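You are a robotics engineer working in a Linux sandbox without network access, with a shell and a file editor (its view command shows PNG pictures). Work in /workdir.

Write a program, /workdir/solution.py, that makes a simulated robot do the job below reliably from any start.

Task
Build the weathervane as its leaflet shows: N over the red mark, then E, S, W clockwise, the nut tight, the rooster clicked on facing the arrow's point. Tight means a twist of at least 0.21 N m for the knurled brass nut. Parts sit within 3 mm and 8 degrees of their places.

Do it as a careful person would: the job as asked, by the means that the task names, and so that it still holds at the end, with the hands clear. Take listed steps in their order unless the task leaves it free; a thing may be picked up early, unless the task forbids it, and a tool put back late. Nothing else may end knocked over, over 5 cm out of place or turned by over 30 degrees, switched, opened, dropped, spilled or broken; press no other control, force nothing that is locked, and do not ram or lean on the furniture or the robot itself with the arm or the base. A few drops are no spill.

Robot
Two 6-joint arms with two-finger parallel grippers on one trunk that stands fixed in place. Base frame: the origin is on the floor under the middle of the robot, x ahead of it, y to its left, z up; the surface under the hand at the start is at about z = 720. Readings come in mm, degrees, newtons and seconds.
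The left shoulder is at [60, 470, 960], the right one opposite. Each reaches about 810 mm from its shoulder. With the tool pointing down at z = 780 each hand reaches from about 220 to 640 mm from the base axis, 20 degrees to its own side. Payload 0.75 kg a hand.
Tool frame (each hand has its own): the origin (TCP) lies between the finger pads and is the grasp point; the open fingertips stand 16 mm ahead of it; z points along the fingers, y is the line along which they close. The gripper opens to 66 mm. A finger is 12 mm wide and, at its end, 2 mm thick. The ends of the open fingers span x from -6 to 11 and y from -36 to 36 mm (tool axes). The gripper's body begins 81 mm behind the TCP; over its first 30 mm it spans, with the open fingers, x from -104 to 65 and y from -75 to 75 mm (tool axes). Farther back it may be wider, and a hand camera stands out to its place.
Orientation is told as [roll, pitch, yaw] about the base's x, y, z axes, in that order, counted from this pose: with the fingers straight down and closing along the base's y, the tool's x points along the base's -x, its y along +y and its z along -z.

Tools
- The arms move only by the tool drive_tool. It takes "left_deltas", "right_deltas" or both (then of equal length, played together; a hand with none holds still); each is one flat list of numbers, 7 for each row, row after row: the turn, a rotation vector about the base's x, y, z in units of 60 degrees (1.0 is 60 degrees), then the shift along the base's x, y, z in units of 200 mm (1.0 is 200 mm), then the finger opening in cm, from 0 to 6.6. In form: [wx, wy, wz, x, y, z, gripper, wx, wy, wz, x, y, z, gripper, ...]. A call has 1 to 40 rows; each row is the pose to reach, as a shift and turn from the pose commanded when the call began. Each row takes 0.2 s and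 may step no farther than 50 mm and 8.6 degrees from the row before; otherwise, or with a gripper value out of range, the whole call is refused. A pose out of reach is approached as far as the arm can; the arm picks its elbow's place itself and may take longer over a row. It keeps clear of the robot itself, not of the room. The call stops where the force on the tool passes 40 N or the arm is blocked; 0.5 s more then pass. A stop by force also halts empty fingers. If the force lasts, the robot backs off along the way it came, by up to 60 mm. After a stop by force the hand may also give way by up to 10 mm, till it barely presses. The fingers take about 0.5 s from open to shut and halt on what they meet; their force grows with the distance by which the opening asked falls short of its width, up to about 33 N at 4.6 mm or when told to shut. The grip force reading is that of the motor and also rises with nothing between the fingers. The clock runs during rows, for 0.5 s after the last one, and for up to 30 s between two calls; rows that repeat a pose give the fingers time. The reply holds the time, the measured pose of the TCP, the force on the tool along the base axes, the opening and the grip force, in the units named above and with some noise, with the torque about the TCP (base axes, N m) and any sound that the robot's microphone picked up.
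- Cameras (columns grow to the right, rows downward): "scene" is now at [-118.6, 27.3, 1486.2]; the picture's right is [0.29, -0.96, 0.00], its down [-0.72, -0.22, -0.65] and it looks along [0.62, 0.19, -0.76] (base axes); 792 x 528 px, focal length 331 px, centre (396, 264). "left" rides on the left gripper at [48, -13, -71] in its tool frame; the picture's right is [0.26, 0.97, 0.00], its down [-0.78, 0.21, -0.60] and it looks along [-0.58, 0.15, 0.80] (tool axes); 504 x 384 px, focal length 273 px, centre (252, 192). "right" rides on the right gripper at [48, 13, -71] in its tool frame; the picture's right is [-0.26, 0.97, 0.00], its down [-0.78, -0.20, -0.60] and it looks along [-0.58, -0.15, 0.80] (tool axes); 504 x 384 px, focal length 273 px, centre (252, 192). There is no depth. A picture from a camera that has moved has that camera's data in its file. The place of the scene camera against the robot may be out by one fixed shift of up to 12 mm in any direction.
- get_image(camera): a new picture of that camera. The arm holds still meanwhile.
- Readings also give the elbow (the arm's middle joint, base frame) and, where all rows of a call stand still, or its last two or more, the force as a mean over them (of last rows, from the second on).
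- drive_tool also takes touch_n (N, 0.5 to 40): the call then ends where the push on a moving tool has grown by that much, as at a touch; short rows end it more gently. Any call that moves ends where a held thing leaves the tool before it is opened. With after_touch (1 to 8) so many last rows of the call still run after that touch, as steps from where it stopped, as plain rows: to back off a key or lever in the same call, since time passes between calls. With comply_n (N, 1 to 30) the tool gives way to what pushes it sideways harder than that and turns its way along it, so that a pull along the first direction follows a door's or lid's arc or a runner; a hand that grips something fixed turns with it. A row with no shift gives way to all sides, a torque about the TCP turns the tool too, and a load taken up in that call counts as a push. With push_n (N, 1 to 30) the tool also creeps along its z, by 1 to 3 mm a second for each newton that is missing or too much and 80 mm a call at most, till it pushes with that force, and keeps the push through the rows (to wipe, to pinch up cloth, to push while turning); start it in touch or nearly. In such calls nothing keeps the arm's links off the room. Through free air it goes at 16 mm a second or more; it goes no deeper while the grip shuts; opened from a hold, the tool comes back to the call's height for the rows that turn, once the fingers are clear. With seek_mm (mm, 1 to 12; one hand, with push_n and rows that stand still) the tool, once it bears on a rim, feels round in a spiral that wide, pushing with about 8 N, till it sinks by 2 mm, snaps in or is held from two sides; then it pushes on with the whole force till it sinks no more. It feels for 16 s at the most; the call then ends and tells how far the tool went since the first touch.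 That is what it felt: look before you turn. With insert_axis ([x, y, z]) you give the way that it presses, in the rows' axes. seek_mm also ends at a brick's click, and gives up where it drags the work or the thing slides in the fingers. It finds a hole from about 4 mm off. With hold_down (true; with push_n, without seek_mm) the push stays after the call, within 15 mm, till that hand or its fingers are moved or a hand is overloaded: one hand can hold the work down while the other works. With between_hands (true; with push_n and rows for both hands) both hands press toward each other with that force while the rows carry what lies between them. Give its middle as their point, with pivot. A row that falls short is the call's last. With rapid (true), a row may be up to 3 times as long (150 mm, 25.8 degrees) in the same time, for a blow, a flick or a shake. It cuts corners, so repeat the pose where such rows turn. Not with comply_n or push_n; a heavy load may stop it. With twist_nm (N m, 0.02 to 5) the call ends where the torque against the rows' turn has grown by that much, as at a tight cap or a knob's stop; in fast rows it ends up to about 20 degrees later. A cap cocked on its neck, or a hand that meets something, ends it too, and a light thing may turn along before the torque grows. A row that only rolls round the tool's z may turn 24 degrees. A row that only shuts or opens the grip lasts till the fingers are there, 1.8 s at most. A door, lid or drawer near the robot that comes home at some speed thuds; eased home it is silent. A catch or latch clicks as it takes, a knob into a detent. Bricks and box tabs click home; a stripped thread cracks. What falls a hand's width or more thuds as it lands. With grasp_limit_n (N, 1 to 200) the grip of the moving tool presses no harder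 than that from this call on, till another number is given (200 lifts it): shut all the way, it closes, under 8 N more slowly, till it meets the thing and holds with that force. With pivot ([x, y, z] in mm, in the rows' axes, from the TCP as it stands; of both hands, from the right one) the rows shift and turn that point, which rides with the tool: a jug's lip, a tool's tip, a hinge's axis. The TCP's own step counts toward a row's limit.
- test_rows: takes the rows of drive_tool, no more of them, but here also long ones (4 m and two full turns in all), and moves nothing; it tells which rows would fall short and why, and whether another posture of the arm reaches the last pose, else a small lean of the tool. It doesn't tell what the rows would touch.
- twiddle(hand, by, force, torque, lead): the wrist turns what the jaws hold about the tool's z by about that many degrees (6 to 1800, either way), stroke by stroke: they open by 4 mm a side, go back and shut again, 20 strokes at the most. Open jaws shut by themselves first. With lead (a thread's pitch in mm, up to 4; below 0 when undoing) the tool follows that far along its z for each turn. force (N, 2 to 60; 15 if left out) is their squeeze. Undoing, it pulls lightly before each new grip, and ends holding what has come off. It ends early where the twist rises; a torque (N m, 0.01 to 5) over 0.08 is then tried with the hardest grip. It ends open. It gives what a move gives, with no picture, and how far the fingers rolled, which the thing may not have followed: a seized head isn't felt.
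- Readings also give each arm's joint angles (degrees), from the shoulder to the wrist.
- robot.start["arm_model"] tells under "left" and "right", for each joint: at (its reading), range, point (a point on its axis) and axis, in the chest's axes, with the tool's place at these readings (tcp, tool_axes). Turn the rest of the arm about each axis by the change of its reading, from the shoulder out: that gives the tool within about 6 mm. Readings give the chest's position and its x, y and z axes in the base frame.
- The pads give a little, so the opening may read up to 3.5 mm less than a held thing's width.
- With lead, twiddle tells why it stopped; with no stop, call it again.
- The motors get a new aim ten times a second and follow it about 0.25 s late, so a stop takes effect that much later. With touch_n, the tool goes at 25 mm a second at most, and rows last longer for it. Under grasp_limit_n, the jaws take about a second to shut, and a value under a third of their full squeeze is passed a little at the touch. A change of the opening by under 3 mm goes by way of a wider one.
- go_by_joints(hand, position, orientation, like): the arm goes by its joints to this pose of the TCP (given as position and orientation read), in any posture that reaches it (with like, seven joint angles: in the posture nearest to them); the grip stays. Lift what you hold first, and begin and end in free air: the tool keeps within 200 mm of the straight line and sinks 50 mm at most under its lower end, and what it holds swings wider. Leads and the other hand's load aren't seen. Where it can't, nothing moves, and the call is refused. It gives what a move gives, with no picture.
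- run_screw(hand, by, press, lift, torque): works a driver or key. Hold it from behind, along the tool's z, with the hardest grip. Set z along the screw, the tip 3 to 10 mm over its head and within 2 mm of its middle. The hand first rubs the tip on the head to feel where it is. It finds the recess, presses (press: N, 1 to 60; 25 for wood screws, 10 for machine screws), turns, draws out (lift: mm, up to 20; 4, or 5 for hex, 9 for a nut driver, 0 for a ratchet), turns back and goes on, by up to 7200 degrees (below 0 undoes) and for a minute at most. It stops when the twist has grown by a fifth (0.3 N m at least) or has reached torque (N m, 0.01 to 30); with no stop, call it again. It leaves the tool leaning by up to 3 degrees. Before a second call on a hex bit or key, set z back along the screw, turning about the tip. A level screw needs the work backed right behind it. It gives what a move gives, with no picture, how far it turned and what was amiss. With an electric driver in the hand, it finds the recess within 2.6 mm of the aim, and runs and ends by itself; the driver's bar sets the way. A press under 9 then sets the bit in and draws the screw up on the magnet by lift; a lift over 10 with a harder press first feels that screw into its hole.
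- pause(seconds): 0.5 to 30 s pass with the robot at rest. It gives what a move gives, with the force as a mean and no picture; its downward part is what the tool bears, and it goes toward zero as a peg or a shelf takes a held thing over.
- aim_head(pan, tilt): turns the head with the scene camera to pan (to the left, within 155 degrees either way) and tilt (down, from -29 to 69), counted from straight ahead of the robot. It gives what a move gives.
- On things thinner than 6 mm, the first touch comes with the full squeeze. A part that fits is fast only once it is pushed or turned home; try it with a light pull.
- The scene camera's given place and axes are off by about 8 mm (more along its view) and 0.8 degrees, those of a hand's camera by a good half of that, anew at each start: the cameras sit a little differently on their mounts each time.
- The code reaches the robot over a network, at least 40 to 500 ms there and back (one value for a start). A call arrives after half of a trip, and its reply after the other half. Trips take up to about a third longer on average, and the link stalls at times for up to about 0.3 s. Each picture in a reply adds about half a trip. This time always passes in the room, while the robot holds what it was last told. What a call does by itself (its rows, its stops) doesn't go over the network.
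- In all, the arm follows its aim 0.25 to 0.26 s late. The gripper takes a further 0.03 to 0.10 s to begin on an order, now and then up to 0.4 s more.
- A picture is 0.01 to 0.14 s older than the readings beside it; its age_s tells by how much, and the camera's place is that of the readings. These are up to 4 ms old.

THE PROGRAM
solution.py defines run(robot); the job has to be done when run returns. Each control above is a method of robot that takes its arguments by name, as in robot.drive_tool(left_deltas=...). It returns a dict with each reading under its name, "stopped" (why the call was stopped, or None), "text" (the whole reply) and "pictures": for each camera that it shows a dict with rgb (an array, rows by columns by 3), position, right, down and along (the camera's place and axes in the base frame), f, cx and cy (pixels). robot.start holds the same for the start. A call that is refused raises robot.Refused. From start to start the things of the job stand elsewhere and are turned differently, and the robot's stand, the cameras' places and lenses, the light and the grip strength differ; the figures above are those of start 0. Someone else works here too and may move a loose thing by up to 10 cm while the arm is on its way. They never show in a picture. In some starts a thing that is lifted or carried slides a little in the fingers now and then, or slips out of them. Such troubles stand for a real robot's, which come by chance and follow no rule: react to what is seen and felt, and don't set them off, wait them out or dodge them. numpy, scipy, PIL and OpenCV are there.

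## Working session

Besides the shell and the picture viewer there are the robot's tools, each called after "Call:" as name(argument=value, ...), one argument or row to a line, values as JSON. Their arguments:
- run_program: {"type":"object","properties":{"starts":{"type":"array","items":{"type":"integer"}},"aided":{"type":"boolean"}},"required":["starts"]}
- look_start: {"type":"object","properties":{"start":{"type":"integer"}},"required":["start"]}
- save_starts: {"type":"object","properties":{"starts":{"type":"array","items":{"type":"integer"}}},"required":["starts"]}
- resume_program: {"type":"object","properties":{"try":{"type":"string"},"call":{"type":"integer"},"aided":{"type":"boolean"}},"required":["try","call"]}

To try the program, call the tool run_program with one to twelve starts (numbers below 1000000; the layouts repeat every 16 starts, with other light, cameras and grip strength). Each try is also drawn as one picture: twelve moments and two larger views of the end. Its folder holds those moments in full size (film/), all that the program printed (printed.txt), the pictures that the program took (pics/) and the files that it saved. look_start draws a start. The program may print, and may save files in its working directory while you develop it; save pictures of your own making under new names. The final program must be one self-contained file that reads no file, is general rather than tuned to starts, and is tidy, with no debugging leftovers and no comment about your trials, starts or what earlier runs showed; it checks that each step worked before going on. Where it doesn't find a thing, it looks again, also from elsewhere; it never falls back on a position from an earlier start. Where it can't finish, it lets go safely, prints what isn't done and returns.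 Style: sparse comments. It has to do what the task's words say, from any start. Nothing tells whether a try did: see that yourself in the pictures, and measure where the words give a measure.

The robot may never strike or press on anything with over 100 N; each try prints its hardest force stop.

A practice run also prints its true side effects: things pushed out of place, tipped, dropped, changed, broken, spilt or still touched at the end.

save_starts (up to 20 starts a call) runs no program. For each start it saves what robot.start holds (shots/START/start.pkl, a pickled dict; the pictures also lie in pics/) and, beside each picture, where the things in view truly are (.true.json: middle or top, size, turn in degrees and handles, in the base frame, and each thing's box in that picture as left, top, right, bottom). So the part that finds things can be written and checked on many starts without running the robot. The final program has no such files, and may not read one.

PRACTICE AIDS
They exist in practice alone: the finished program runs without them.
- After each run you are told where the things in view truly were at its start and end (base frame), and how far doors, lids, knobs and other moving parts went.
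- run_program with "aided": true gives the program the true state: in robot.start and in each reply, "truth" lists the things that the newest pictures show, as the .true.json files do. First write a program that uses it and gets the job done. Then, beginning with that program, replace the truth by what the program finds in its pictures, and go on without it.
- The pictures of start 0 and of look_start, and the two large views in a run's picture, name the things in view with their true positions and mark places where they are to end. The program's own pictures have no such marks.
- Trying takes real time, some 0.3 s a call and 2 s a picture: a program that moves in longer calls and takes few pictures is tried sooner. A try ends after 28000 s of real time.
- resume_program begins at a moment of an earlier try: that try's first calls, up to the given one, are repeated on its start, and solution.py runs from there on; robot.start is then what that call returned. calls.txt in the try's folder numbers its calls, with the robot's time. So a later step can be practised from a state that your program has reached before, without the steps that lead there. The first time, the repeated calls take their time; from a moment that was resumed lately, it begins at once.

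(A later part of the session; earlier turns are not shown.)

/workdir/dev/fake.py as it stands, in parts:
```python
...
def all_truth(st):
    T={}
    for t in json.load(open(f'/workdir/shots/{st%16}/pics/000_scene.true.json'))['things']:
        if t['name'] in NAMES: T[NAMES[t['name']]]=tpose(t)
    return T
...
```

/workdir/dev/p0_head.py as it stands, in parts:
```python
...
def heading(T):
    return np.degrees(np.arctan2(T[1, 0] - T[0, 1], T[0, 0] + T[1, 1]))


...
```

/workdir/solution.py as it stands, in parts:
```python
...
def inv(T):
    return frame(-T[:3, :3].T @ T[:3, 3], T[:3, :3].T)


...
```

```bash
cd /workdir/dev; cat p6_rig.py p7_plan.py
```

```text
# ---------------------------------------------------------------- both arms among the parts

FIT_NOISE = spread(0.15, 0.2, 0.2, 0.2)
SIGHT = unit((0.0, 0.25, 1.0))
LOOKOUTS = np.array([pointing(bearing, tilt, roll) for bearing in range(0, 360, 15) for tilt in range(0, 76, 15)
                     for roll in ((0, 180, 90, -90) if tilt else (0,))])
SWEEP = np.array([1, 1, 0.8, 0.4, 0.4, 0.2])
DETOURS = ((50, 0, 0), (110, 0, 0), (0, 50, 0), (0, 120, 0), (0, 220, 30), (70, 90, 0), (0, 30, 90), (0, 150, 120))


class Trouble(Exception):
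    """A step didn't work out."""


class Part(Node):
    def __init__(self, belief, name):
        super().__init__(belief, None, np.eye(4), np.zeros((6, 6)))
        self.name, self.shape = name, SHAPES[name]
        self.known = self.built = False

    def set(self, parent, local, covariance):
        self.put(parent, local, covariance)
        self.known = True


class Room:
    """What one arm has to keep clear of, as things stand now or in a scene (poses by name)."""

    def __init__(self, rig, arm, scene=None, others=(None,)):
        self.arm = arm
        scene = scene or {p.name: p.pose() for p in rig.known() if not p.rides(arm.tool)}
        things = [(SHAPES[name], pose, 0) for name, pose in scene.items()]
        things += [(TRUNK_PLATE, np.eye(4), 5), (CLUTTER, scene["board"], 0)]
        things += [(shape, pose, 15) for q in others for shape, pose in rig.other(arm).solids(q)]
        self.things = [(shape, inv(pose), extra) for shape, pose, extra in things]
        corners = [(apply(pose, shape.corners), extra) for shape, pose, extra in things]
        self.low = np.array([c.min(0) - extra for c, extra in corners])
        self.high = np.array([c.max(0) + extra for c, extra in corners])

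    def gap(self, points, limit):
        low, high = points.min(0), points.max(0)
        limit = min(limit, low[2] - TABLE)
        for k in np.flatnonzero(((low < self.high + limit) & (high > self.low - limit)).all(1)):
            shape, back, extra = self.things[k]
            limit = shape.gap(apply(back, points), limit + extra) - extra
        return limit

    def arm_gap(self, q, opening, limit, load=None):
        frames = self.arm.frames(q)
        limit = self.gap(self.arm.skin(frames, opening), limit)
        return limit if load is None else self.gap(apply(frames[6], load), limit)

    def route(self, goal, margin):
        """Postures by way of which the arm gets to the goal with the margin kept, or None."""
        arm = self.arm
        load = None if arm.held is None else apply(arm.held.local, arm.held.shape.points[::3])
        opening = max(arm.opening, arm.asked)
        ends = [(arm.frames(q)[6], self.arm_gap(q, opening, margin + 2, load)) for q in (arm.q, goal)]

        def clear(q):
            tool = arm.frames(q)[6]
            need = min(margin, *(gap - 2 + margin / 150 * apart(tool, end)[0] for end, gap in ends))
            return self.arm_gap(q, opening, need, load) > need - 0.01

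        stops = [arm.q, goal, arm.home]
        for q, (tool, _) in zip(stops[:2], ends):
            inward = unit((arm.origin - tool)[:3, 3] * (1, 1, 0))
            stops += [q - lift * np.eye(6)[1] for lift in (8, 18, 30, 45)]
            stops += list(arm.solve([shift(*inward * home) @ raised(backed(tool, back), up) for back, up, home in DETOURS]))
        stops = np.array([q for q in stops if (q > LOW).all()])
        lengths = np.linalg.norm((stops[:, None] - stops) * SWEEP, axis=2)
        costs, passed = lengths + 6, set()
        while True:
            before, chain = dijkstra(costs, indices=0, return_predecessors=True)[1], [1]
            while chain[-1] > 0:
                chain.append(before[chain[-1]])
            if chain[-1] < 0:
                return None
            for a, b in set(zip(chain, chain[1:])) - passed:
                way = np.linspace(stops[a], stops[b], int(lengths[a, b] / 2.5) + 3)
                if not all(clear(q) for k in (2, 0, 1, 3) for q in way[k::4]):
                    costs[a, b] = costs[b, a] = np.inf
                    break
                passed.add((a, b))
            else:
                return list(stops[chain[-2::-1]])


class Rig:
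    def __init__(self, robot):
        self.robot, self.belief = robot, Belief()
        self.trunk = Node(self.belief, None, np.eye(4), spread(0.01, 5, 0.3, 0.01))
        self.arms = [Arm(self, side) for side in SIDES]
        self.parts = {name: Part(self.belief, name) for name in SHAPES}

    def call(self, name, **arguments):
        reply = getattr(self.robot, name)(**arguments)
        for arm in self.arms:
            arm.note(reply)
        return reply

    def other(self, arm):
        return self.arms[arm is self.arms[0]]

    def known(self):
        return [part for part in self.parts.values() if part.known]

    def scene(self):
        return {part.name: part.pose() for part in self.known()}

    def covers(self, camera, *but):
        back = inv(camera)
        things = [(p.shape, p.pose(), 0.0 if p.name == "board" else 0.6) for p in self.known() if p not in but]
        things += [(shape, pose, 1.2) for arm in self.arms for shape, pose in arm.solids()]
        return [(shape, back @ pose, margin) for shape, pose, margin in things]

    def snap(self, arm):
        view = View(self.robot.get_image(camera=arm.side)["pictures"][arm.side])
        arm.note_pose(view.told @ inv(arm.mount), arm.q, 0.3)
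        return view

    def fit(self, camera, view, part, least=0.42, shape=None):
        """Fits a part (or a piece of it) near where it is expected, and believes a fit that is good enough."""
        shape = shape or part.shape
        centred = adjoint(shift(*shape.points.mean(0)))
        noise = centred @ FIT_NOISE @ centred.T
        prior, covariance = self.belief.predict(camera, part)
        found = measure(view, shape, prior, covariance + noise, self.covers(camera.pose(), part))
        if found and found.score > least:
            self.belief.observe(camera, part, found, noise)
        return found

    def fit_fingers(self, arm, view):
        fingers = Shape([FINGERS[s].solids[0] + (0, s * arm.opening / 2, 0) for s in (-1, 1)],
                        [(WINDOWS[s] + (0, s * arm.opening / 2, 0), (0, -s, 0)) for s in (-1, 1)], 1.0)
        prior, covariance = self.belief.predict(arm.camera, arm.tool)
        found = measure(view, fingers, prior, covariance + 4 * FIT_NOISE)
        if found and found.score > 0.5:
            self.belief.observe(arm.camera, arm.tool, found, 4 * FIT_NOISE)
        return found

    def look(self, arm, *parts):
        view = self.snap(arm)
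        return {part: self.fit(arm.camera, view, part) for part in parts}

    def travel(self, arm, goal):
        """Swings the arm to a posture, around whatever stands in the way."""
        if np.isnan(goal).any():
            raise Trouble("the %s arm can't reach there" % arm.side)
        room = Room(self, arm)
        way = room.route(goal, 30) or room.route(goal, 15) or room.route(goal, 5)
        if way is None:
            raise Trouble("the %s arm has no clear way" % arm.side)
        if not arm.swing(way):
            raise Trouble("the %s arm was stopped on its way" % arm.side)

    def park(self, arm):
        if np.abs(arm.q - arm.home).max() > 5:
            self.travel(arm, arm.home)

    def viewpoints(self, arm, points, distances, wish, but=(), others=(None,)):
        """Postures from which the hand's camera sees the points, best first; wish rates lines of sight."""
        room, mount = Room(self, arm, others=others), arm.camera.local
        sights = np.tile(LOOKOUTS[:, :3, :3] @ mount[:3, :3] @ SIGHT, (len(distances), 1))
        rank = np.repeat(np.arange(len(distances)), len(LOOKOUTS))
        eyes = np.mean(points, 0) - np.array(distances)[rank, None] * sights
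        tools = np.tile(LOOKOUTS, (len(distances), 1, 1))
        tools[:, :3, 3] = eyes - tools[:, :3, :3] @ mount[:3, 3]
        postures = arm.solve(tools)
        costs = 0.4 * strain(postures) + wish(sights) + 0.7 * rank + np.nan_to_num(np.abs(postures - arm.q).max(1)) / 150
        things = [(p.shape, inv(p.pose())) for p in self.known() if p not in but]
        things += [(shape, inv(pose)) for shape, pose in self.other(arm).solids()]
        checked = np.zeros(len(costs), bool)
        while np.isfinite(costs.min()):
            k = costs.argmin()
            if checked[k]:
                costs[k] = np.inf
                yield postures[k]
            elif room.arm_gap(postures[k], OPEN, 22) < 22:
                costs[k] = np.inf
            else:
                hidden = np.any([shape.hides(apply(back, eyes[k]), apply(back, points), -0.3) for shape, back in things], 0)
                costs[k], checked[k] = costs[k] + 6 * hidden.mean(), True

    def face(self, arm, *arguments, **options):
        """Brings the hand's camera to the best viewpoint that it can get to."""
        arm.asked = OPEN
        for q in islice(self.viewpoints(arm, *arguments, **options), 4):
            way = Room(self, arm).route(q, 25)
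            if way:
                return arm.swing(way)
        return False


# ---------------------------------------------------------------- choosing grips and places

PAD = np.array([2.5, 0.0, 9.0])
FLIP, ACROSS, QUARTERS, ROUND = (0, 180), (90, 270), (0, 90, 180, 270), tuple(range(0, 360, 15))
HOLDS = {
    # where the pads go (x, z), the part's width there, its turns against the hand, a cost
    "base": [(0, 47, 7.8, QUARTERS, 0)],
    "cupola": [(-12, 34, 56, QUARTERS, 0)],
    "roof": [(0, 30, 22, QUARTERS, 0)],
    "large ball": [(0, 16, 36, ROUND, 0)],
    "cross": [(0, 16.5, 24, QUARTERS, 0)],
    "small ball": [(0, 12, 27, ROUND, 0)],
    "nut": [(0, 11, 27.5, ROUND, 0)],
    "N": [(0, 37, 5, FLIP, 0), (0, 41, 27, ACROSS, 3)],
    "E": [(0, 37, 5, FLIP, 0), (0, 47, 24.4, ACROSS, 3)],
    "S": [(0, 37, 5, FLIP, 0), (0, 43, 26, ACROSS, 4)],
    "W": [(0, 37, 5, FLIP, 0), (0, 49, 37.4, ACROSS, 3)],
    "arrow": [(0, 13, 18, (0, 15, -15, 30, -30, 180, 165, 195, 150, 210), 0)],
    "rooster": [(0, 48, 6.5, FLIP, 0)],
}
STACK = {"cupola": 20, "roof": 72, "large ball": 106, "cross": 134, "small ball": 150, "nut": 170}
NUT_LOOSE, ARROW_SEAT, ROOSTER_SEAT, PIN, TAB = 176.0, 184.0, 23.0, 11.0, 12.0
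SLOTS = {name: rz(turn) @ shift(SLOT_RADIUS, 0, 16 - TAB) @ rz(facing)
         for name, turn, facing in zip(LETTERS, (-90, 180, 90, 0), (180, 180, 0, 0))}
ORDER = [*STACK, *LETTERS, "arrow", "rooster"]
BULK = {"base": [(57, 57, 0, 20), (4, 4, 0, 205)], "cupola": [(28, 28, 20, 72)], "roof": [(36, 36, 72, 85), (18, 18, 85, 106)],
        "large ball": [(17, 17, 106, 134)], "cross": [(77, 7, 134, 150)], "W": [(83, 3, 150, 188)]}
RELAY = 6.0


def places(name):
    """The poses, seen from the base, in which a part is where the leaflet shows it."""
    if name in LETTERS:
        return np.array([raised(SLOTS[name], STACK["cross"]) @ rz(turn) for turn in (FLIP if name == "W" else (0,))])
    if name in STACK:
        return np.array([raised(rz(turn), STACK[name]) for turn in HOLDS[name][0][3]])
    return np.array([shift(0, 0, ARROW_SEAT + ROOSTER_SEAT * (name == "rooster"))])


def gates(name):
    """The heights over its place at which a part meets something that it has to slip onto or into."""
    if name in LETTERS or name == "rooster":
        return [PIN if name == "rooster" else TAB]
    height = places(name)[0, 2, 3]
    return [top - height for top in (ROD_TOP, LEDGE) if top > height]


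def foreseen(scene, site, name):
    """The scene with the base on the site and everything mounted that comes before this part."""
    return {**scene, "base": site, **{done: site @ places(done)[0] for done in ORDER[:ORDER.index(name)]}}


def over_nut(base, height, turn=0.0):
    """The tool's pose that holds the nut from above with its bottom at this height."""
    return base @ raised(rz(turn), height + 11 + PAD[2]) @ ry(180)


class Plan:
    """One way to take a part and bring it to a goal; grip is the tool's pose in the part's frame."""

    def __init__(self, arm, grip, width, goal):
        self.arm, self.grip, self.width, self.goal = arm, grip, width, goal
        self.opening = min(OPEN, width + 16)
        self.release = min(OPEN, width + 12)


@cache
def grips_for(name):
    """All the tool poses in which the part can be held, with their widths and costs."""
    rows = []
    for x, z, width, turns, cost in HOLDS[name]:
        fingers = np.concatenate([FINGER_SKIN[s] + (0, s * (width / 2 + 0.8), 0) for s in (-1, 1)])
        for turn, tilt in product(turns, range(-80, 81, 5)):
            grip = rz(turn) @ shift(x * np.sign(tilt), 0, z) @ pointing(0, tilt) @ shift(*-PAD)
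            if SHAPES[name].gap(apply(grip, fingers), 1) > 0:
                rows.append((grip, width, cost + (tilt / 40) ** 2 + 0.3 * (tilt < 0)))
    return [np.array(column) for column in zip(*rows)]


def awkward(arm, tools, rise=30):
    return strain(arm.solve([tools, backed(tools, 45), raised(tools, rise)])).max(0)


class Planner:
    """Searches arms, grips and goals for the least awkward way that is in reach and clear."""

    def __init__(self, rig, name, scene, rise=30):
        self.arms, self.name, self.start, self.rise, self.memo = rig.arms, name, scene[name], rise, {}
        rest = {other: pose for other, pose in scene.items() if other != name}
        self.rooms = {arm: Room(rig, arm, rest, others=()) for arm in rig.arms}
        self.grips, self.widths, self.costs = grips_for(name)

    def tight(self, arm, tools, opening, part_pose=None):
        """A cost for how closely the hand passes things along a line of tool poses."""
        path = arm.line(tools, 16)
        if path is None:
            return np.inf
        gap, room, count = 14, self.rooms[arm], 2 * len(FINGER_SKIN[1])
        for q in path:
            points = arm.skin(arm.frames(q), opening)
            gap = min(gap, room.gap(points[count:], gap + 2) - 2)
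            gap = min(gap, 4 * room.gap(points[:count], 4)) if gap >= 3 else gap
            if part_pose is not None and gap >= 3:
                points, shape = apply(inv(part_pose), points), SHAPES[self.name]
                gap = min(gap, shape.gap(points[count:], gap), 8 * shape.gap(points[:count], 2))
            if gap < 3:
                return np.inf
        return ((14 - gap) / 6) ** 2 + 0.3 * strain(path).max()

    def end_cost(self, plan, taking):
        """A cost for coming to the part with open fingers and lifting it, or for lowering it and leaving."""
        pose, rise, opening = (self.start, 30, plan.opening) if taking else (plan.goal, self.rise, plan.release)
        arm, tool = plan.arm, pose @ plan.grip
        key = arm, opening, (tool[:3].round(2) + 0.0).tobytes()
        if key not in self.memo:
            cost = self.tight(arm, [tool, backed(tool, 45)], opening, pose)
            self.memo[key] = cost if cost == np.inf else cost + self.tight(arm, [tool, raised(tool, rise)], plan.width)
        return self.memo[key]

    def best(self, goals, most=20.0):
        """The cheapest plan to any of the goals (poses of the part), or None."""
        costs = np.array([self.costs + awkward(arm, self.start @ self.grips) + awkward(arm, goals[:, None] @ self.grips, self.rise)
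                          for arm in self.arms])
        stage = np.zeros(costs.shape, int)
        while costs.min() < most:
            a, g, k = np.unravel_index(costs.argmin(), costs.shape)
            plan = Plan(self.arms[a], self.grips[k], self.widths[k], goals[g])
            if stage[a, g, k] == 2:
                plan.cost = costs[a, g, k]
                return plan
            entries = (a, g, k) if stage[a, g, k] else (a, slice(None), k)
            costs[entries] += self.end_cost(plan, not stage[a, g, k]) - 0.3
            stage[entries] += 1
        return None


def mounting(rig, name, scene, most=20.0):
    return Planner(rig, name, scene, gates(name)[0] + 20).best(scene["base"] @ places(name), most)


def crowding(name, points):
    """A cost for a hand's points, seen from the base, coming near what is mounted before this part."""
    before = ORDER[:ORDER.index(name)] + ["base"]
    x, y, z = np.abs(points[..., 0]), np.abs(points[..., 1]), points[..., 2]
    far, near = np.maximum(x, y), np.minimum(x, y)
    gap = np.min([np.maximum(np.maximum(far - a, near - b), np.maximum(low - z, z - high)).min(-1, initial=99)
                  for part in BULK if part in before for a, b, low, high in BULK[part]], 0)
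    return np.where(gap < 4, np.inf, (np.maximum(16 - gap, 0) / 6) ** 2)


def outlook(rig, name, scene, sites):
    """For each site of the base, roughly what it would cost to mount the part from where it lies."""
    planner = Planner(rig, name, {other: pose for other, pose in scene.items() if other not in ["base"] + ORDER[:ORDER.index(name)]})
    seats, backs, least = places(name), np.linalg.inv(sites), np.full(len(sites), np.inf)
    seats = seats[::len(seats) // 6 or 1]
    for arm in rig.arms:
        hand = np.concatenate([BODY_SKIN[arm.sign][::3], *(FINGER_SKIN[s][::8] + (0, 12 * s, 0) for s in (-1, 1))])
        hand = np.r_[hand, hand - (0, 0, 45)]
        costs = planner.costs + awkward(arm, planner.start @ planner.grips)
        picks = np.argsort(costs)[:(costs < (14 if name in LETTERS else RELAY)).sum()]
        for k in picks[::len(picks) // 20 or 1]:
            grip = planner.grips[k]
            cost = costs[k] + planner.end_cost(Plan(arm, grip, planner.widths[k], None), True)
            cost += crowding(name, apply(seats[0] @ grip, hand[:len(hand) // 2])) if name in LETTERS else 0
            if cost < np.inf:
                cost = cost + awkward(arm, sites[:, None] @ seats @ grip, gates(name)[0] + 20).min(1)
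                better, points = cost < least, apply(planner.start @ grip, hand)
                points = points[points[:, 2] < sites[0, 2, 3] + ROD_TOP + 15]
                cost = cost[better] + crowding(name, points @ backs[better, :3, :3].swapaxes(1, 2) + backs[better, None, :3, 3])
                least[better] = np.minimum(least[better], cost)
    return least


def board_spots(board, xs, ys):
    return apply(board, [(x, y, BOARD_TOP) for x in xs for y in ys])


def holder_points(board):
    return apply(board, np.concatenate([rect(28, 16, 21, x, y) for x, y in HOLDERS]))


def slab_gap(start, site, points):
    """How near the base's slab comes to the points while it slides to the site."""
    return min(np.abs(apply(inv(pose), points)[:, :2]).max(1).min() for pose in blend(start, site, 8)) - 57


def in_the_way(scene, site, name):
    points, base = apply(scene[name], SHAPES[name].points[::6]), scene["base"]
    return site is not base and slab_gap(base, site, points) < min(15, slab_gap(base, base, points) - 1)


def choose_sites(rig, scene):
    """Poses that the base can be slid to, those first from which the job is done most easily."""
    base, board = scene["base"], scene["board"]
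    loose = [name for name in ORDER if name in scene]
    spots = np.array([frame(p, base[:3, :3]) for p in [base[:3, 3], *board_spots(board, range(-180, 181, 20), range(-80, 81, 20))]])
    reach = np.min([strain(arm.solve(over_nut(spots, NUT_LOOSE + 35, turn))) for arm in rig.arms for turn in QUARTERS], 0)
    sites, costs = [], []
    for k, turn in product(np.flatnonzero(reach < 1.5), range(-90, 91, 15)):
        site = spots[k] @ rz(turn) if k or turn else base
        edge = (np.abs(apply(inv(board) @ site, rect(114, 114, 0))[:, :2]) - (270, 140)).max()
        if site is base or (edge < 12 and slab_gap(base, site, holder_points(board)) > 15):
            near = [name for name in loose if apart(scene[name], blend(base, site, 2)[0])[0] < 110 + SHAPES[name].radius + apart(base, site)[0] / 2]
            moved = [name for name in near if in_the_way(scene, site, name)]
            if len(moved) < 3:
                sites.append((site, moved))
                costs.append(3 * reach[k] + apart(base, site)[0] / 100 + abs(turn) / 90 + 2 * (site is not base))
    for name in loose if sites else ():
        direct = np.minimum(outlook(rig, name, scene, np.array([site for site, _ in sites])), 30 if name in LETTERS else RELAY + 2)
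        costs += np.where([name in moved for _, moved in sites], RELAY + 2, direct)
    return [sites[k][0] for k in np.argsort(costs)]


def staging(rig, name, scene, site):
    """A plan that sets the part down on a spot from which it can be mounted on the site, or None."""
    shape, turns = SHAPES[name], HOLDS[name][0][3]
    others = [apply(pose, SHAPES[other].points[::5]) for other, pose in scene.items() if other not in (name, "board")]
    others += [holder_points(scene["board"])] + [apply(pose, SHAPES["base"].points[::12]) for pose in blend(scene["base"], site, 4)]
    tree = cKDTree(np.concatenate(others)[:, :2])
    yaws = (0,) if turns is ROUND else range(0, 90 if turns is QUARTERS else 360, 15 if turns is QUARTERS else 30)
    poses = np.array([frame(p) @ rz(yaw) for p in board_spots(scene["board"], range(-225, 226, 25), range(-100, 101, 25)) for yaw in yaws])
    outline = shape.points[::len(shape.points) // 40]
    gaps = tree.query(outline @ poses[:, :2, :3].swapaxes(1, 2) + poses[:, None, :2, 3])[0].min(1)
    distances = np.linalg.norm(poses[:, :2, 3] - site[:2, 3], axis=1)
    fine = (gaps > 20) & (distances > 100)
    poses, costs = poses[fine], (np.maximum(50 - gaps, 0) / 20)[fine] ** 2 + (np.maximum(180 - distances, 0) / 35)[fine] ** 2
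    grips, _, prices = (column[::5 if turns is ROUND else 2] for column in grips_for(name))
    first, second = [], []
    for arm in rig.arms:
        there = prices + awkward(arm, poses[:, None] @ grips)
        leaving = awkward(arm, scene[name] @ np.array([rz(turn) for turn in (turns if name in STACK else (0,))])[:, None] @ grips).min(0)
        first.append((there + leaving).min(1, initial=np.inf))
        second.append((there + awkward(arm, (site @ places(name))[:, None] @ grips, gates(name)[0] + 20).min(0)).min(1, initial=np.inf))
    costs += np.min(first, 0) + 1.5 * np.min(second, 0)
    planner = Planner(rig, name, scene)
    for _ in range(14 if len(poses) else 0):
        if costs.min() < np.inf:
            pose = poses[costs.argmin()]
            plan = planner.best(pose @ np.array([rz(turn) for turn in (turns if name in STACK else (0,))]), 12)
            if plan and mounting(rig, name, {**foreseen(scene, site, name), name: pose}, RELAY):
                return plan
            costs += 4 * (np.linalg.norm(poses[:, :2, 3] - pose[:2, 3], axis=1) < 40) * (poses[:, :2, 0] @ pose[:2, 0] > 0.8)
    return None
```

```bash
cd /workdir/dev; cat harness.py e4.py m.py mk.sh t1.py fake.py off.py show.py dl.py t3.py; nproc; free -g
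```

```text
# ---- development only
import pickle as _pickle, time as _time, traceback as _tb
np.set_printoptions(precision=1, suppress=True, linewidth=200)
NAMES={'weathervane base':'base','louvred cupola':'cupola','copper roof':'roof','large copper ball':'large ball','compass cross':'cross','small copper ball':'small ball','north letter':'N','east letter':'E','south letter':'S','west letter':'W','vane arrow':'arrow','knurled brass nut':'nut','painted rooster':'rooster','grey parts board':'board'}
def tpose(t):
    k=NAMES[t['name']]; z=t['foot_top_z'][0] if t['tilt']<2 else t['centre'][2]-t['size'][2]/2
    return shift(*t['centre'][:2],z)@rz(t['yaw'])@shift(6.5*(k=='rooster'),0,0)
class Rec:
    def __init__(s, robot):
        s.robot=robot; s.start=robot.start; s.Refused=robot.Refused; s.log=[('start',{},robot.start)]; s.truth={}; s.n=0; s.np=0; s.t0=_time.time(); s.t=0; s.see(robot.start)
    def see(s,r):
        s.t=r.get('t',s.t)
        for t in r.get('truth') or []:
            if t['name'] in NAMES: s.truth[NAMES[t['name']]]=t
    def __getattr__(s,name):
        f=getattr(s.robot,name)
        def g(**kw):
            r=f(**kw); s.n+=1; s.see(r); s.last=r
            c=dict(r)
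            if r.get('pictures'):
                s.np+=1; c['pictures']={k:{**p,'rgb':cv2.imencode('.png',p['rgb'])[1]} for k,p in r['pictures'].items()}
            s.log.append((name,kw,c))
            if r.get('stopped') or 'sound' in r.get('text','') or 'heard' in r.get('text',''): print('   !!',s.n,name,r.get('stopped'),[l for l in r['text'].split('\n') if not l.startswith(('left','right','chest','head','t:'))])
            return r
        return g
    def save(s): _pickle.dump(s.log,open('log.pkl','wb'))
    def say(s,*a): print('[%d p%d %.0fs %.0fr]'%(s.n,s.np,s.t,_time.time()-s.t0),*a,flush=True)
def tr(rec,k):
    t=rec.truth[k]; return '%s true %s yaw %s tilt %s z %s'%(k,t['centre'],t['yaw'],t['tilt'],t['foot_top_z'])
def ps(T): return '(%.1f %.1f %.1f y%.1f l%.1f)'%(*T[:3,3],heading(T),lean(T))
def sc(fits): return ' '.join('%s:%.2f'%(p.name[:5],f.score) for p,f in fits.items() if f)
def mark(rec,rig,label,extra=None):
    N=rig.belief.nodes; ix=lambda n:None if n is None else N.index(n)
    S=dict(n=rec.n,start=rec.start,P=rig.belief.covariance,nodes=[(ix(n.parent),n.local) for n in N],truth=rec.truth,extra=extra,
        parts={k:{a:v for a,v in vars(p).items() if a not in('belief','parent','local','slot','shape')} for k,p in rig.parts.items()},
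        arms=[dict(offsets=a.joints.offsets,q=a.q,held=a.held and a.held.name,v={k:getattr(a,k) for k in('asked','opening','way','bias','band','aim','wanted','reply')}) for a in rig.arms])
    _pickle.dump(S,open('ck_%s.pkl'%label,'wb')); rec.say('== mark',label)
def restore(rec,path):
    S=_pickle.load(open(path,'rb')); rec.start=S['start']; rec.n=S['n']; rec.truth=S['truth']; rig=Rig(rec); N=rig.belief.nodes
    rig.belief.covariance=S['P']
    for n,(p,l) in zip(N,S['nodes']): n.parent=None if p is None else N[p]; n.local=l
    for k,v in S['parts'].items(): vars(rig.parts[k]).update(v)
    for a,d in zip(rig.arms,S['arms']):
        a.joints.offsets=d['offsets']; a.joints.read(d['q']); a.held=d['held'] and rig.parts[d['held']]; vars(a).update(d['v'])
    rig.extra=S['extra']
    return rig
def d6(T): return untwist(T)*[1,1,1,57.3,57.3,57.3]
def boot(rec):
    rig=Rig(rec)
    for a in rig.arms: a.anchor()
    for a in rig.arms: a.swing([a.home])
    rec.get_image(camera='scene')
    for k,t in rec.truth.items(): rig.parts[k].set(None,tpose(t),spread(5,.3,.2,1.5) if t['tilt']<2 else spread(5,3,8,5))
    P=rig.parts; base=P['base']; board=P['board']
    for a in rig.arms:
        for k,(tgt,az,el,d) in enumerate((('base',0,55,300),('base',40,35,230),('base',-50,65,230),('cupola' if a.sign>0 else 'W',20,50,200),('cross' if a.sign>0 else 'rooster',-70,60,200))):
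            t=apply(P[tgt].pose(),(0,0,30)); b=np.degrees(np.arctan2(*(t-a.origin[:3,3])[1::-1]))+az*a.sign
            want=apply(rz(b)@ry(el),(1,0,0))
            q=rig.viewpoint(a,t,(d,),lambda s:12*(1-s@want),but=[P[tgt]])
            rig.travel(a,q); v=rig.snap(a)
            f={p:rig.fit(a.camera,v,p) for p in [board,base]+[p for p in rig.known() if p not in (base,board)]}
            ff=rig.fit_fingers(a,v) if k>0 else None
        print(a.joints.offsets,d6(inv(a.mount)@a.camera.local),d6(inv(a.origin)@a.stand.pose()))
        rig.park(a)
    return rig
def take(rec,rig,part,plan,lift=30):
    a=plan.arm; tool=lambda b=0:backed(part.pose()@plan.grip,b)
    rig.park(rig.other(a)); a.asked=plan.opening
    rig.travel(a,a.solver()(tool(45))); n=rec.n
    s1=sc(rig.look(a,part))
    a.slide(tool(14)); a.settle(tool(14),PAD,1.2,2.5,3)
    a.slide(tool(),step=5); a.settle(tool(),PAD,1.0,1.0,4)
    e=d6(inv(a.tool.pose())@tool())
    a.grip(0); o=a.opening
    part.attach(a.tool); part.loosen(spread(1,.7,2,3)); a.held=part
    if lift: a.slide(raised(a.tool.pose(),lift),step=6)
    rec.say('took',part.name,a.side,'tilt',plan.tilt,s1,'err',e[:3],'calls',rec.n-n,'open',o,a.opening,sc(rig.look(a,part)),'in hand',d6(plan.grip@part.local))
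def let_go(rec,rig,part,plan,host,cov):
    a=plan.arm; a.relax(); part.attach(host); a.held=None
    a.grip(plan.release); part.loosen(cov); a.slide(backed(a.tool.pose(),45),step=12)

def move_base(rec,rig,goal):
    base=rig.parts['base']; plan=Planner(rig,base,10).best([(goal,0)]); a=plan.arm
    take(rec,rig,base,plan,0); aim=goal
    for k in range(4):
        a.slide(raised(aim,8)@inv(base.local),step=10,free=False)
        miss=(goal-base.pose())[:2,3]; turn=wrap(heading(goal)-heading(base.pose())); rec.say('drag',miss,turn,a.reply[a.side+'_force'])
        if np.hypot(*miss)<5 and abs(turn)<3: break
        aim=shift(*0.8*miss,0)@aim@rz(0.8*turn)
    let_go(rec,rig,base,plan,None,spread(2,1,1,2))
    rig.belief.expect(None,base,shift(*base.pose()[:2,3],729)@rz(heading(base.pose())),spread(50,.3,.1,50))
    rec.say('base left',sc(rig.look(a,base)),tr(rec,'base'),ps(base.pose()))
def watch(rec,rig,worker,target,way,part,host):
    o=rig.other(worker); y=worker.tool.pose()[:3,1]
    pts=target+np.array([(0,0,3),(0,0,0),(0,0,-5),(0,0,-12)])
    q=rig.viewpoint(o,target,(170,220,280,350),lambda s:3*(1-abs(s@y))+3*s[2]**2,pts,but=[host,part],others=[None]+way)
    o.asked=OPEN; rig.travel(o,q); return o
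def both(rec,rig,a,o,part,host):
    out=[]
    for c in (o,a):
        v=rig.snap(c); f={host:rig.fit(c.camera,v,host),part:rig.fit(c.camera,v,part)}
        r=rig.fit(c.camera,v,host,shape=ROD) if host.name=='base' else None
        out.append(sc(f)+(' rod:%.2f'%r.score if r else ''))
    return ' | '.join(out)
def txt(r): return [l for l in r['text'].split('\n') if not l.startswith(('left','right','chest','head'))]
def mount(rec,rig,name,host,seats,gates,tilts=range(-70,71,5),press=3,release=True):
    part=rig.parts[name]; host=rig.parts[host]
    plan=Planner(rig,part,gates[0]+20).best([(host.pose()@s,0) for s in seats],tilts=tilts); a=plan.arm
    seat=inv(host.pose())@plan.goal
    take(rec,rig,part,plan)
    at=lambda h:host.pose()@raised(seat,h)@inv(part.local)
    rel=lambda:d6(inv(host.pose()@seat)@part.pose())
    rig.travel(a,a.solver()(at(gates[0]+20)))
    o=watch(rec,rig,a,apply(host.pose()@seat,(0,0,gates[0])),[a.solver()(at(h)) for h in np.linspace(0,gates[0],3)],part,host)
    r0=rel(); rec.say('over',r0,both(rec,rig,a,o,part,host),rel())
    a.slide(at(gates[0]+9),step=5); ok=a.settle(at(gates[0]+7),part.local[:3,3],0.7,4)
    r0=rel(); rec.say('near',ok,r0,both(rec,rig,a,o,part,host),rel())
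    mark(rec,rig,name[:5]+'_near',dict(seat=seat,grip=plan.grip,side=a.side,name=name))
    for g in gates:
        a.slide(at(g+4),step=4,free=False); ok=a.settle(at(g+3.5),part.local[:3,3],0.4,3,3); r0=rel()
        a.slide(at(g-7),step=2,free=False); rec.say('gate',g,ok,r0,rel())
        if rel()[2]>g-3.5:
            r=a.press(4,seek_mm=3); rec.say('sought',txt(r),rel())
    a.slide(at(-press),step=6 if gates[0]>40 else 2,free=False); rec.say('down',rel(),a.reply[a.side+'_force'],tr(rec,name))
    if release:
        let_go(rec,rig,part,plan,host,spread(.7,2,1,3))
        rec.say('left',both(rec,rig,a,o,part,host),rel(),tr(rec,name),tr(rec,host.name)); mark(rec,rig,name[:5])
    return plan,rel
def stack(rec,rig,name):
    z,turns={'cupola':(18,QUARTERS),'roof':(70,QUARTERS),'large ball':(104,ROUND),'cross':(132,QUARTERS),'small ball':(148,ROUND)}[name]
    mount(rec,rig,name,'base',[shift(0,0,z)@rz(t) for t in turns],[ROD_TOP-z,165.5-z])
def over_nut(rig,a,z,roll):
    return rig.parts['base'].pose()@shift(0,0,z)@rz(roll)@ry(180)@shift(0,0,-9)@a.tool.local@np.eye(4)
def screw(rec,rig,calls=3):
    nut,base=rig.parts['nut'],rig.parts['base']
    zn=lambda:(inv(base.pose())@nut.pose())[2,3]
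    opts=[(strain(q)+abs(q[5])/300,k,roll) for k,a in enumerate(rig.arms) for roll in range(0,360,15) for q in [a.solver()(over_nut(rig,a,zn()+45,roll))] if q is not None]
    c,k,roll=min(opts); a=rig.arms[k]; o=rig.other(a); rig.park(o); a.asked=42
    rig.travel(a,a.solver()(over_nut(rig,a,zn()+45,roll)))
    o=watch(rec,rig,a,apply(nut.pose(),(0,0,7)),[a.solver()(over_nut(rig,a,zn(),roll))],nut,base)
    rec.say('screw',a.side,c,a.q,both(rec,rig,a,o,nut,base),zn())
    a.slide(over_nut(rig,a,zn()+14,roll),step=5)
    for n in range(calls):
        a.settle(over_nut(rig,a,zn()+10,roll),(0,0,9),0.5,1,4); rec.say('centred',d6(inv(over_nut(rig,a,zn()+10,roll))@a.tool.pose()),a.q)
        mark(rec,rig,'screw%d'%n,dict(side=a.side,roll=roll))
        r=rig.call('twiddle',hand=a.side,by=360,force=15,torque=0.3,lead=1.5); print(txt(r),a.opening,a.q)
        a.asked=42; a.anchor(); nut.loosen(spread(.3,3,1,30))
        rec.say('turned',d6(inv(base.pose())@a.tool.pose())[:3],both(rec,rig,a,o,nut,base),zn(),tr(rec,'nut'),tr(rec,'base'))
def run(robot):
    import os
    rec=Rec(robot); st=int(os.getcwd().split('start')[-1])
    try:
        rig=boot(rec); P=rig.parts; mark(rec,rig,'boot')
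        if st in (0,7,5): move_base(rec,rig,shift(348,28,729)@rz(-90)); mark(rec,rig,'base')
        if st==0:
            for name in ('cupola','roof','large ball','cross','small ball'): stack(rec,rig,name)
        if st in (0,7):
            mount(rec,rig,'nut','base',[shift(0,0,182)@rz(t) for t in ROUND],[23])
            screw(rec,rig,2)
        if st==5:
            mount(rec,rig,'cross','base',[shift(0,0,18)@rz(t) for t in QUARTERS],[ROD_TOP-18,165.5-18])
            cross=P['cross']; turn=round(wrap(heading(P['base'].pose())-heading(cross.pose()))/90)*90
            for name,x,y,yaw in (('N',0,-1,90),('W',1,0,0),('S',0,1,90),('E',-1,0,0)):
                mount(rec,rig,name,'cross',[rz(turn)@shift(66.1*x,66.1*y,4)@rz(yaw+f) for f in (0,180)],[12])
        if st==8:
            plan,rel=mount(rec,rig,'rooster','arrow',[shift(0,0,22.5)],[11.5],release=False); a=plan.arm; mark(rec,rig,'roo_down')
            for f in (5,10,15,20):
                r=a.press(f); rec.say('pressed',f,txt(r),rel(),sc(rig.look(a,P['rooster'])),tr(rec,'rooster'),tr(rec,'arrow'))
            a.slide(raised(a.tool.pose(),25)); rec.say('pulled',sc(rig.look(a,P['rooster'])),tr(rec,'rooster'),tr(rec,'arrow'))
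    finally: rec.save()
#!/bin/bash
cd /workdir/dev; cat p[0-9]_*.py "$@" > ../solution.py; python3 -m py_compile ../solution.py && rm -rf ../__pycache__
from fake import *
def ds(p): return '%s%d%s(%.1f)'%(p.arm.side[0].upper(),round(180-lean(p.grip)),'e' if p.width>20 and p.width in(27,24.4,26,37.4) else '',p.cost)
for st in eval(sys.argv[1]):
    rig=offline(st); sc=rig.scene(); out=[]; t0=time.time()
    S=choose_sites(rig,sc); t1=time.time()
    if len(S)==0: print(st,'no site'); continue
    site=S[0]; b=sc['board']
    out.append('site %s from %s %s d=%s'%((inv(b)@site)[:2,3].round(),(inv(b)@sc['base'])[:2,3].round(),round(wrap(heading(site)-heading(sc['base']))),[round(np.hypot(site[0,3]-60,site[1,3]-470*s)) for s in (1,-1)]))
    for name in ORDER:
        if name in sc and name not in list('NESW') and (in_the_way(sc,site,name) or not mounting(rig,name,foreseen(sc,site,name),RELAY+2)):
            p=staging(rig,name,sc,site); out.append('RELAY %s %s'%(name,p and (ds(p),(inv(b)@p.goal)[:2,3].round())))
            if p: sc[name]=p.goal
    p=Planner(rig,'base',sc,10).best(site[None]); out.append('drag %s |'%(p and ds(p))); t2=time.time()
    for name in ORDER:
        if name not in sc: out.append(name+' unknown'); continue
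        p=mounting(rig,name,foreseen(sc,site,name))
        out.append('%s %s'%(name[:3],ds(p) if p else 'NONE'))
    print(st,'%.0f+%.0f+%.0fs'%(t1-t0,t2-t1,time.time()-t2),' '.join(out),flush=True)
from dl import *
import json,time
class Still:
    def __init__(s,st): s.start=pickle.load(open(f'/workdir/shots/{st}/start.pkl','rb'))
def all_truth(st):
    T={}
    for t in json.load(open(f'/workdir/shots/{st%16}/pics/000_scene.true.json'))['things']:
        if t['name'] in NAMES: T[NAMES[t['name']]]=tpose(t)
    return T
def offline(st):
    rig=Rig(Still(st))
    for k,T in all_truth(st).items(): rig.parts[k].set(None,T,spread(1,.3,.2,1))
    for a in rig.arms: a.joints.read(a.home)
    return rig
from dl import *
import dl
exec(open(dl._D+'/harness.py').read())
class Dummy: pass
def load(run,label):
    d=glob.glob('/workdir/runs/%s*'%run)[0]; rec=Dummy(); rig=restore(rec,d+'/ck_%s.pkl'%label)
    L=pickle.load(open(d+'/log.pkl','rb')); return rig,rec,L
def view_of(entry):
    k=entry[1]['camera']; p=dict(entry[2]['pictures'][k]); p['rgb']=cv2.imdecode(p['rgb'],1); return k,View(p)
import sys,glob
sys.path.insert(0,'/workdir/dev')
from mont import mont
from PIL import Image
d=glob.glob('/workdir/runs/%s*'%sys.argv[1])[0]
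fs=[f for f in sorted(glob.glob(d+'/pics/*.png'),key=lambda f:int(f.split('/')[-1].split('_')[0]))]
sel=eval('fs[%s]'%sys.argv[2]) if ':' in sys.argv[2] else [f for n in eval('[%s]'%sys.argv[2]) for f in fs if int(f.split('/')[-1].split('_')[0])==n]
print([f.split('/')[-1] for f in sel])
ims=[Image.open(f).rotate(0 if 'scene' in f else 180) for f in sel]
if len(sys.argv)>5: ims=[i.crop(eval(sys.argv[5])) for i in ims]
mont(ims,'/workdir/pics/a.png',int(sys.argv[3]) if len(sys.argv)>3 else 3,float(sys.argv[4]) if len(sys.argv)>4 else .9)
import glob,os,pickle,sys
_D=os.path.dirname(os.path.abspath(__file__))
for _f in sorted(glob.glob(_D+'/p[0-9]*_*.py')): exec(compile(open(_f).read(),_f,'exec'))
from mont import mont
np.set_printoptions(precision=2,suppress=True,linewidth=170)
def draw(view,items,scale=3,crop=None,flip=True,gamma=1.0):
    im=cv2.resize((255*(view.rgb/255.)**gamma).astype(np.uint8),None,fx=scale,fy=scale,interpolation=cv2.INTER_CUBIC)
    for it in items:
        shape,pose=it[:2]; cov=it[2] if len(it)>2 else (); col=it[3] if len(it)>3 else (0,255,0)
        t=Trace(view,shape,pose,cov,5000)
        if not len(t.points): continue
        for p in (view.project(apply(pose,t.points))+.5)*scale-.5: cv2.circle(im,(int(p[0]*16),int(p[1]*16)),10,col,-1,cv2.LINE_AA,4)
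    if flip: im=im[::-1,::-1]
    if crop: im=im[crop[1]*scale:crop[3]*scale,crop[0]*scale:crop[2]*scale]
    return np.ascontiguousarray(im)
def rectify(view,pose,o,ex,ey,xr,yr,s=6,gamma=0.8,gridstep=10):
    xs=np.arange(xr[0],xr[1],1/s); ys=np.arange(yr[1],yr[0],-1/s)
    P=np.array(o,float)+xs[None,:,None]*np.array(ex,float)+ys[:,None,None]*np.array(ey,float)
    px=view.project(apply(pose,P)).astype(np.float32)
    im=cv2.remap((255*(view.rgb/255.)**gamma).astype(np.uint8),px[...,0],px[...,1],cv2.INTER_CUBIC); ov=im.copy()
    for x in range(int(np.ceil(xr[0]/gridstep))*gridstep,int(xr[1]),gridstep):
        c=int(round((x-xr[0])*s)); cv2.line(ov,(c,0),(c,9999),(0,255,255)); cv2.putText(im,str(x),(c+2,12),0,.42,(255,255,255)); cv2.putText(ov,str(x),(c+2,12),0,.42,(255,255,255))
    for y in range(int(np.ceil(yr[0]/gridstep))*gridstep,int(yr[1]),gridstep):
        c=int(round((yr[1]-y)*s)); cv2.line(ov,(0,c),(9999,c),(0,255,255)); cv2.putText(im,str(y),(2,c-2),0,.42,(255,255,255)); cv2.putText(ov,str(y),(2,c-2),0,.42,(255,255,255))
    return cv2.addWeighted(im,.65,ov,.35,0)
NAMES={'weathervane base':'base','louvred cupola':'cupola','copper roof':'roof','large copper ball':'large ball','compass cross':'cross','small copper ball':'small ball','north letter':'N','east letter':'E','south letter':'S','west letter':'W','vane arrow':'arrow','knurled brass nut':'nut','painted rooster':'rooster','grey parts board':'board'}
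def truth_poses(things):
    return {NAMES[t['name']]:shift(*t['centre'][:2],t['foot_top_z'][0])@rz(t['yaw']) for t in things if t['name'] in NAMES and t['tilt']<2}
def start_truth(s):
    import json
    return truth_poses(json.load(open(f'/workdir/shots/{s%16}/pics/000_scene.true.json'))['things'])
def tpose(t):
    k=NAMES[t['name']]; z=t['foot_top_z'][0] if t['tilt']<2 else t['centre'][2]-t['size'][2]/2
    return shift(*t['centre'][:2],z)@rz(t['yaw'])@shift(6.5*(k=='rooster'),0,0)
from fake import *
from collections import Counter
def why(pl,arm,tools,opening,pose):
    path=arm.line(tools,12)
    if path is None: return 'line'
    room=pl.rooms[arm]; n=2*len(FINGER_SKIN[1]); names=[p.name for p in pl.rig.known() if p is not pl.part]+['trunk','clutter']
    for q in path:
        pts=arm.skin(arm.frames(q),opening)
        for lab,P,lim in (('body',pts[n:],5),('fing',pts[:n],1)):
            if P[:,2].min()-TABLE<lim: return lab+'-table'
            for nm,(sh,back,ex) in zip(names,room.things):
                if sh.gap(apply(back,P),lim+ex+1)-ex<lim: return lab+'-'+nm
            if pose is not None and pl.part.shape.gap(apply(inv(pose),P),5)<(3 if lab=='body' else .375): return lab+'-self'
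def diag(rig,name,goals,rise):
    pl=Planner(rig,rig.parts[name],rise); goals=np.array(goals)
    for arm in rig.arms:
        c=pl.rough(arm,goals); C=Counter(); tk=np.isfinite(pl.awkward(arm,pl.part.pose()@pl.grips,30)).sum()
        for i in np.argsort(c.ravel())[:min(150,np.isfinite(c).sum())]:
            g,k=np.unravel_index(i,c.shape); G=pl.grips[k]; p=Plan(arm,G,pl.widths[k],goals[g]); t=pl.part.pose()@G; u=goals[g]@G
            f=np.concatenate([FINGER_SKIN[s]+(0,s*(p.width/2+.8),0) for s in(-1,1)])
            r='fits' if pl.part.shape.gap(apply(G,f),1)<=0 else None
            for lab,args in (('come',([t,backed(t,45)],p.opening,pl.part.pose())),('lift',([t,raised(t,30)],p.width,None)),('leave',([u,backed(u,45)],p.release,goals[g])),('lower',([u,raised(u,rise)],p.width,None))):
                if r is None:
                    w=why(pl,arm,*args); r=w and lab+':'+w
            C[r]+=1
        print('   ',name,arm.side,'takes',tk,'rough',np.isfinite(c).sum(),dict(C))
if __name__=='__main__':
  for st,pos,turn,names in ((7,(342,10),15,['arrow']),(1,(379,24),0,['small ball','arrow']),(12,(322,90),0,['E','arrow']),(6,(488,133),0,['nut','rooster']),(13,(481,141),0,['nut','E','S','rooster']),(3,(473,98),0,['small ball']),(10,(403,64),-90,['E','W']),(14,(422,101),-75,['small ball','E','W'])):
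    rig=offline(st); B=rig.parts['base']; base=frame((*pos,729),B.pose()[:3,:3])@rz(turn); B.set(None,base,spread(1,1,1,1)); print(st)
    for name in ORDER:
        goals=[base@s for s in places(name)]
        if name in names: diag(rig,name,goals,32 if name in 'NESW' or name=='rooster' else 225-goals[0][2,3]+729)
        rig.parts[name].set(None,goals[0] if name!='nut' else raised(goals[0],-6),spread(1,1,1,1))
2
               total        used        free      shared  buff/cache   available
Mem:               3           0           3           0           0           3
Swap:              0           0           0
```

View /workdir/start0/pics/000_scene.png

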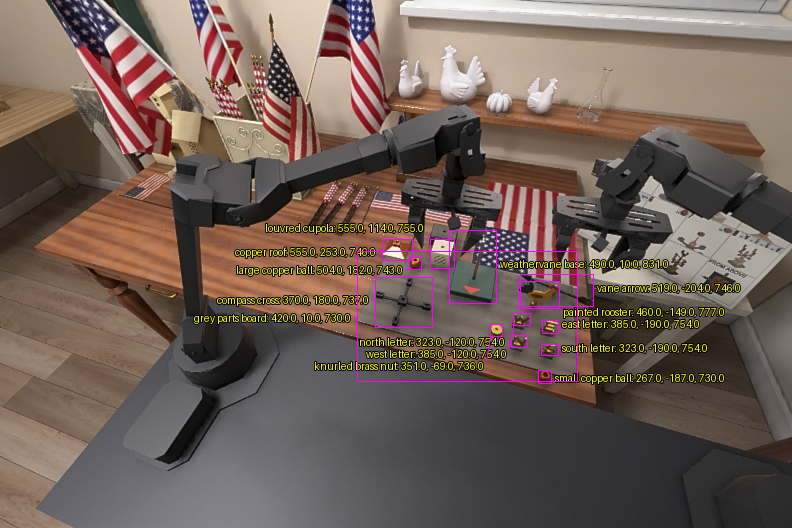

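```bash
cd /workdir/dev; cat plot.py mont.py; ls ../runs; ls ../runs/016_start0 ../runs/016_start0/pics | head -60; python3 - <<'E'
from fake import *
for st in range(16):
    T=all_truth(st); b=T['board']
    print(st,'board',b[:2,3].round(),round(heading(b)),'|',' '.join('%s(%d,%d,%d)'%(k[:3],*(inv(b)@T[k])[:2,3],heading(inv(b)@T[k])) for k in ['base']+ORDER if k in T and k not in 'NESW'))
E
```

```text
import cv2, numpy as np
COL=[(200,0,0),(0,130,0),(0,0,220),(200,0,200),(0,160,160),(0,0,0)]
def panel(series,title='',w=400,h=280,line=False):
    im=np.full((h,w,3),255,np.uint8)
    X=np.concatenate([np.asarray(s[0],float) for s in series]);Y=np.concatenate([np.asarray(s[1],float) for s in series])
    x0,x1,y0,y1=X.min(),X.max()+1e-9,Y.min(),Y.max()+1e-9
    f=lambda x,y:(int(45+(x-x0)/(x1-x0)*(w-55)),int(h-20-(y-y0)/(y1-y0)*(h-40)))
    for t in np.linspace(0,1,5):
        y=y0+t*(y1-y0); cv2.line(im,f(x0,y),f(x1,y),(225,225,225)); cv2.putText(im,'%.3g'%y,(0,f(x0,y)[1]+4),0,.38,(0,0,0))
        x=x0+t*(x1-x0); cv2.line(im,f(x,y0),f(x,y1),(225,225,225)); cv2.putText(im,'%.3g'%x,(f(x,y0)[0]-18,h-5),0,.38,(0,0,0))
    for k,(xs,ys) in enumerate(series):
        P=[f(x,y) for x,y in zip(xs,ys)]
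        for p in P: cv2.circle(im,p,2,COL[k%6],-1)
        if line: cv2.polylines(im,[np.array(P)],False,COL[k%6])
    cv2.putText(im,title,(50,13),0,.45,(0,0,0)); return im
def grid(ps,cols,out='/workdir/pics/a.png'):
    while len(ps)%cols: ps.append(ps[0]*0+255)
    cv2.imwrite(out,np.vstack([np.hstack(ps[i:i+cols]) for i in range(0,len(ps),cols)]))
import sys, pickle, numpy as np
from PIL import Image
def mont(ims, out, cols=3, scale=1.0):
    ims=[Image.fromarray(np.asarray(i).astype(np.uint8)) if not isinstance(i,Image.Image) else i for i in ims]
    w=int(max(i.width for i in ims)*scale); h=int(max(i.height for i in ims)*scale)
    M=Image.new('RGB',(w*cols,h*((len(ims)+cols-1)//cols)))
    for k,i in enumerate(ims): M.paste(i.resize((int(i.width*scale),int(i.height*scale)),Image.LANCZOS),((k%cols)*w,(k//cols)*h))
    M.save(out)
if __name__=='__main__':
    L=pickle.load(open(sys.argv[1]+'/log.pkl','rb'))
    idx=eval(sys.argv[2]); cols=int(sys.argv[3]); sc=float(sys.argv[4])
    ims=[L[i][2]['pictures'][L[i][1]]['rgb'] for i in idx]
    ims=[im[::-1,::-1] if im.shape[0]==384 else im for im in ims]
    if len(sys.argv)>5:
        a,b,c,d=eval(sys.argv[5]); ims=[im[b:d,a:c] for im in ims]
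    mont(ims,'/workdir/pics/a.png',cols,sc)
002_start1
003_start0
004_start0
005_start0
005_start7
005_start8
006_start0
007_start0
008_start1
009_start1
010_start1
011_start0
012_start0
013_start0
014_start0
015_start0
016_start0
016_start5
016_start7
016_start8
../runs/016_start0:
calls.txt
ck_base.pkl
ck_boot.pkl
ck_cross.pkl
ck_cross_near.pkl
ck_cupol.pkl
ck_cupol_near.pkl
ck_large.pkl
ck_large_near.pkl
ck_roof.pkl
ck_roof_near.pkl
ck_small.pkl
ck_small_near.pkl
film
film.png
log.pkl
pics
printed.txt
solution.py

../runs/016_start0/pics:
000_left.json
000_left.png
000_right.json
000_right.png
000_scene.json
000_scene.png
006_scene.json
006_scene.png
008_left.json
008_left.png
011_left.json
011_left.png
013_left.json
013_left.png
016_left.json
016_left.png
019_left.json
019_left.png
023_right.json
023_right.png
026_right.json
026_right.png
028_right.json
028_right.png
031_right.json
031_right.png
034_right.json
034_right.png
039_right.json
039_right.png
043_right.json
043_right.png
052_right.json
052_right.png
057_left.json
057_left.png
063_left.json
063_left.png
0 board [420.  10.] -90 | bas(0,70,0) cup(-104,135,90) roo(-243,135,-1) lar(-172,84,-87) cro(-170,-50,0) sma(197,-153,57) nut(79,-69,12) arr(214,99,166) roo(165,40,0)
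1 board [418.  11.] -90 | bas(0,70,0) cup(-103,126,101) roo(-220,84,0) lar(21,-135,75) cro(-169,-51,0) sma(83,-49,-165) nut(260,-8,-76) arr(160,105,0) roo(166,40,0)
2 board [401. 116.] -45 | bas(0,70,0) cup(-272,200,54) roo(-219,84,0) lar(255,-94,37) cro(-169,-49,0) sma(-49,247,81) nut(55,-123,95) arr(160,105,0) roo(165,40,0)
3 board [422.  57.] -88 | bas(-1,68,0) cup(41,-65,115) roo(-218,82,0) lar(-29,-50,0) cro(-169,-50,0) sma(90,108,104) nut(237,32,-106) arr(311,-62,92) roo(164,38,0)
4 board [420. 110.] -90 | bas(4,58,75) cup(-7,-114,-90) roo(-200,116,137) lar(66,-57,-136) cro(-170,-50,0) sma(124,-161,-107) nut(69,-155,-38) arr(186,2,-3) roo(165,40,0)
5 board [416.  16.] -89 | bas(1,69,0) cup(-119,91,0) roo(-238,177,180) lar(-219,81,1) cro(-169,-48,0) sma(64,-104,167) nut(260,-6,99) arr(160,104,0) roo(166,39,0)
6 board [418. 130.] -88 | bas(0,70,0) cup(-119,89,0) roo(-232,174,160) lar(76,-156,37) cro(-169,-50,0) sma(-51,-38,-40) nut(197,-145,-55) arr(159,105,0) roo(165,40,0)
7 board [420.  10.] -90 | bas(0,70,0) cup(-209,87,173) roo(-229,184,119) lar(-97,117,-111) cro(-170,-50,0) sma(258,-154,132) nut(293,32,-83) arr(187,111,-176) roo(165,40,0)
8 board [411.  10.] -89 | bas(0,70,0) cup(-120,89,0) roo(-224,147,-105) lar(-122,163,-99) cro(-169,-51,0) sma(106,82,-74) nut(-16,-54,41) arr(137,-123,178) roo(165,41,0)
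9 board [470. 160.] -90 | bas(0,70,0) cup(-122,115,-89) roo(-219,85,0) lar(259,-139,-140) cro(-170,-50,0) sma(29,-164,55) nut(-37,-91,-40) arr(160,105,0) roo(165,40,0)
10 board [431.  92.] -45 | bas(-9,35,87) cup(-119,89,0) roo(-222,156,165) lar(144,-159,-10) cro(-169,-49,0) sma(98,103,160) nut(33,-129,179) arr(179,-67,178) roo(165,40,0)
11 board [412.  -5.] -90 | bas(0,70,0) cup(-120,90,0) roo(-220,85,0) lar(-261,195,-65) cro(-170,-50,0) sma(-173,166,72) nut(43,-19,-159) arr(160,105,0) roo(165,40,0)
12 board [396. 127.] -45 | bas(0,70,0) cup(-120,90,0) roo(-204,133,-92) lar(-40,198,8) cro(-170,-50,0) sma(65,-82,-99) nut(281,-107,155) arr(159,105,0) roo(165,40,0)
13 board [431.  92.] -45 | bas(0,70,0) cup(-119,89,0) roo(-215,126,-94) lar(127,-136,-142) cro(-169,-49,0) sma(27,-101,-128) nut(89,-1,-85) arr(160,105,0) roo(165,40,0)
14 board [431.  92.] -45 | bas(9,-2,-86) cup(-119,89,0) roo(-241,200,-73) lar(183,-137,53) cro(-169,-49,0) sma(282,-33,-164) nut(74,-119,-142) arr(160,105,0) roo(165,40,0)
15 board [396. 127.] -45 | bas(0,70,0) cup(-140,111,92) roo(-219,85,0) lar(129,-137,-140) cro(-170,-50,0) sma(282,-60,18) nut(-62,-59,164) arr(159,104,0) roo(165,40,0)
```

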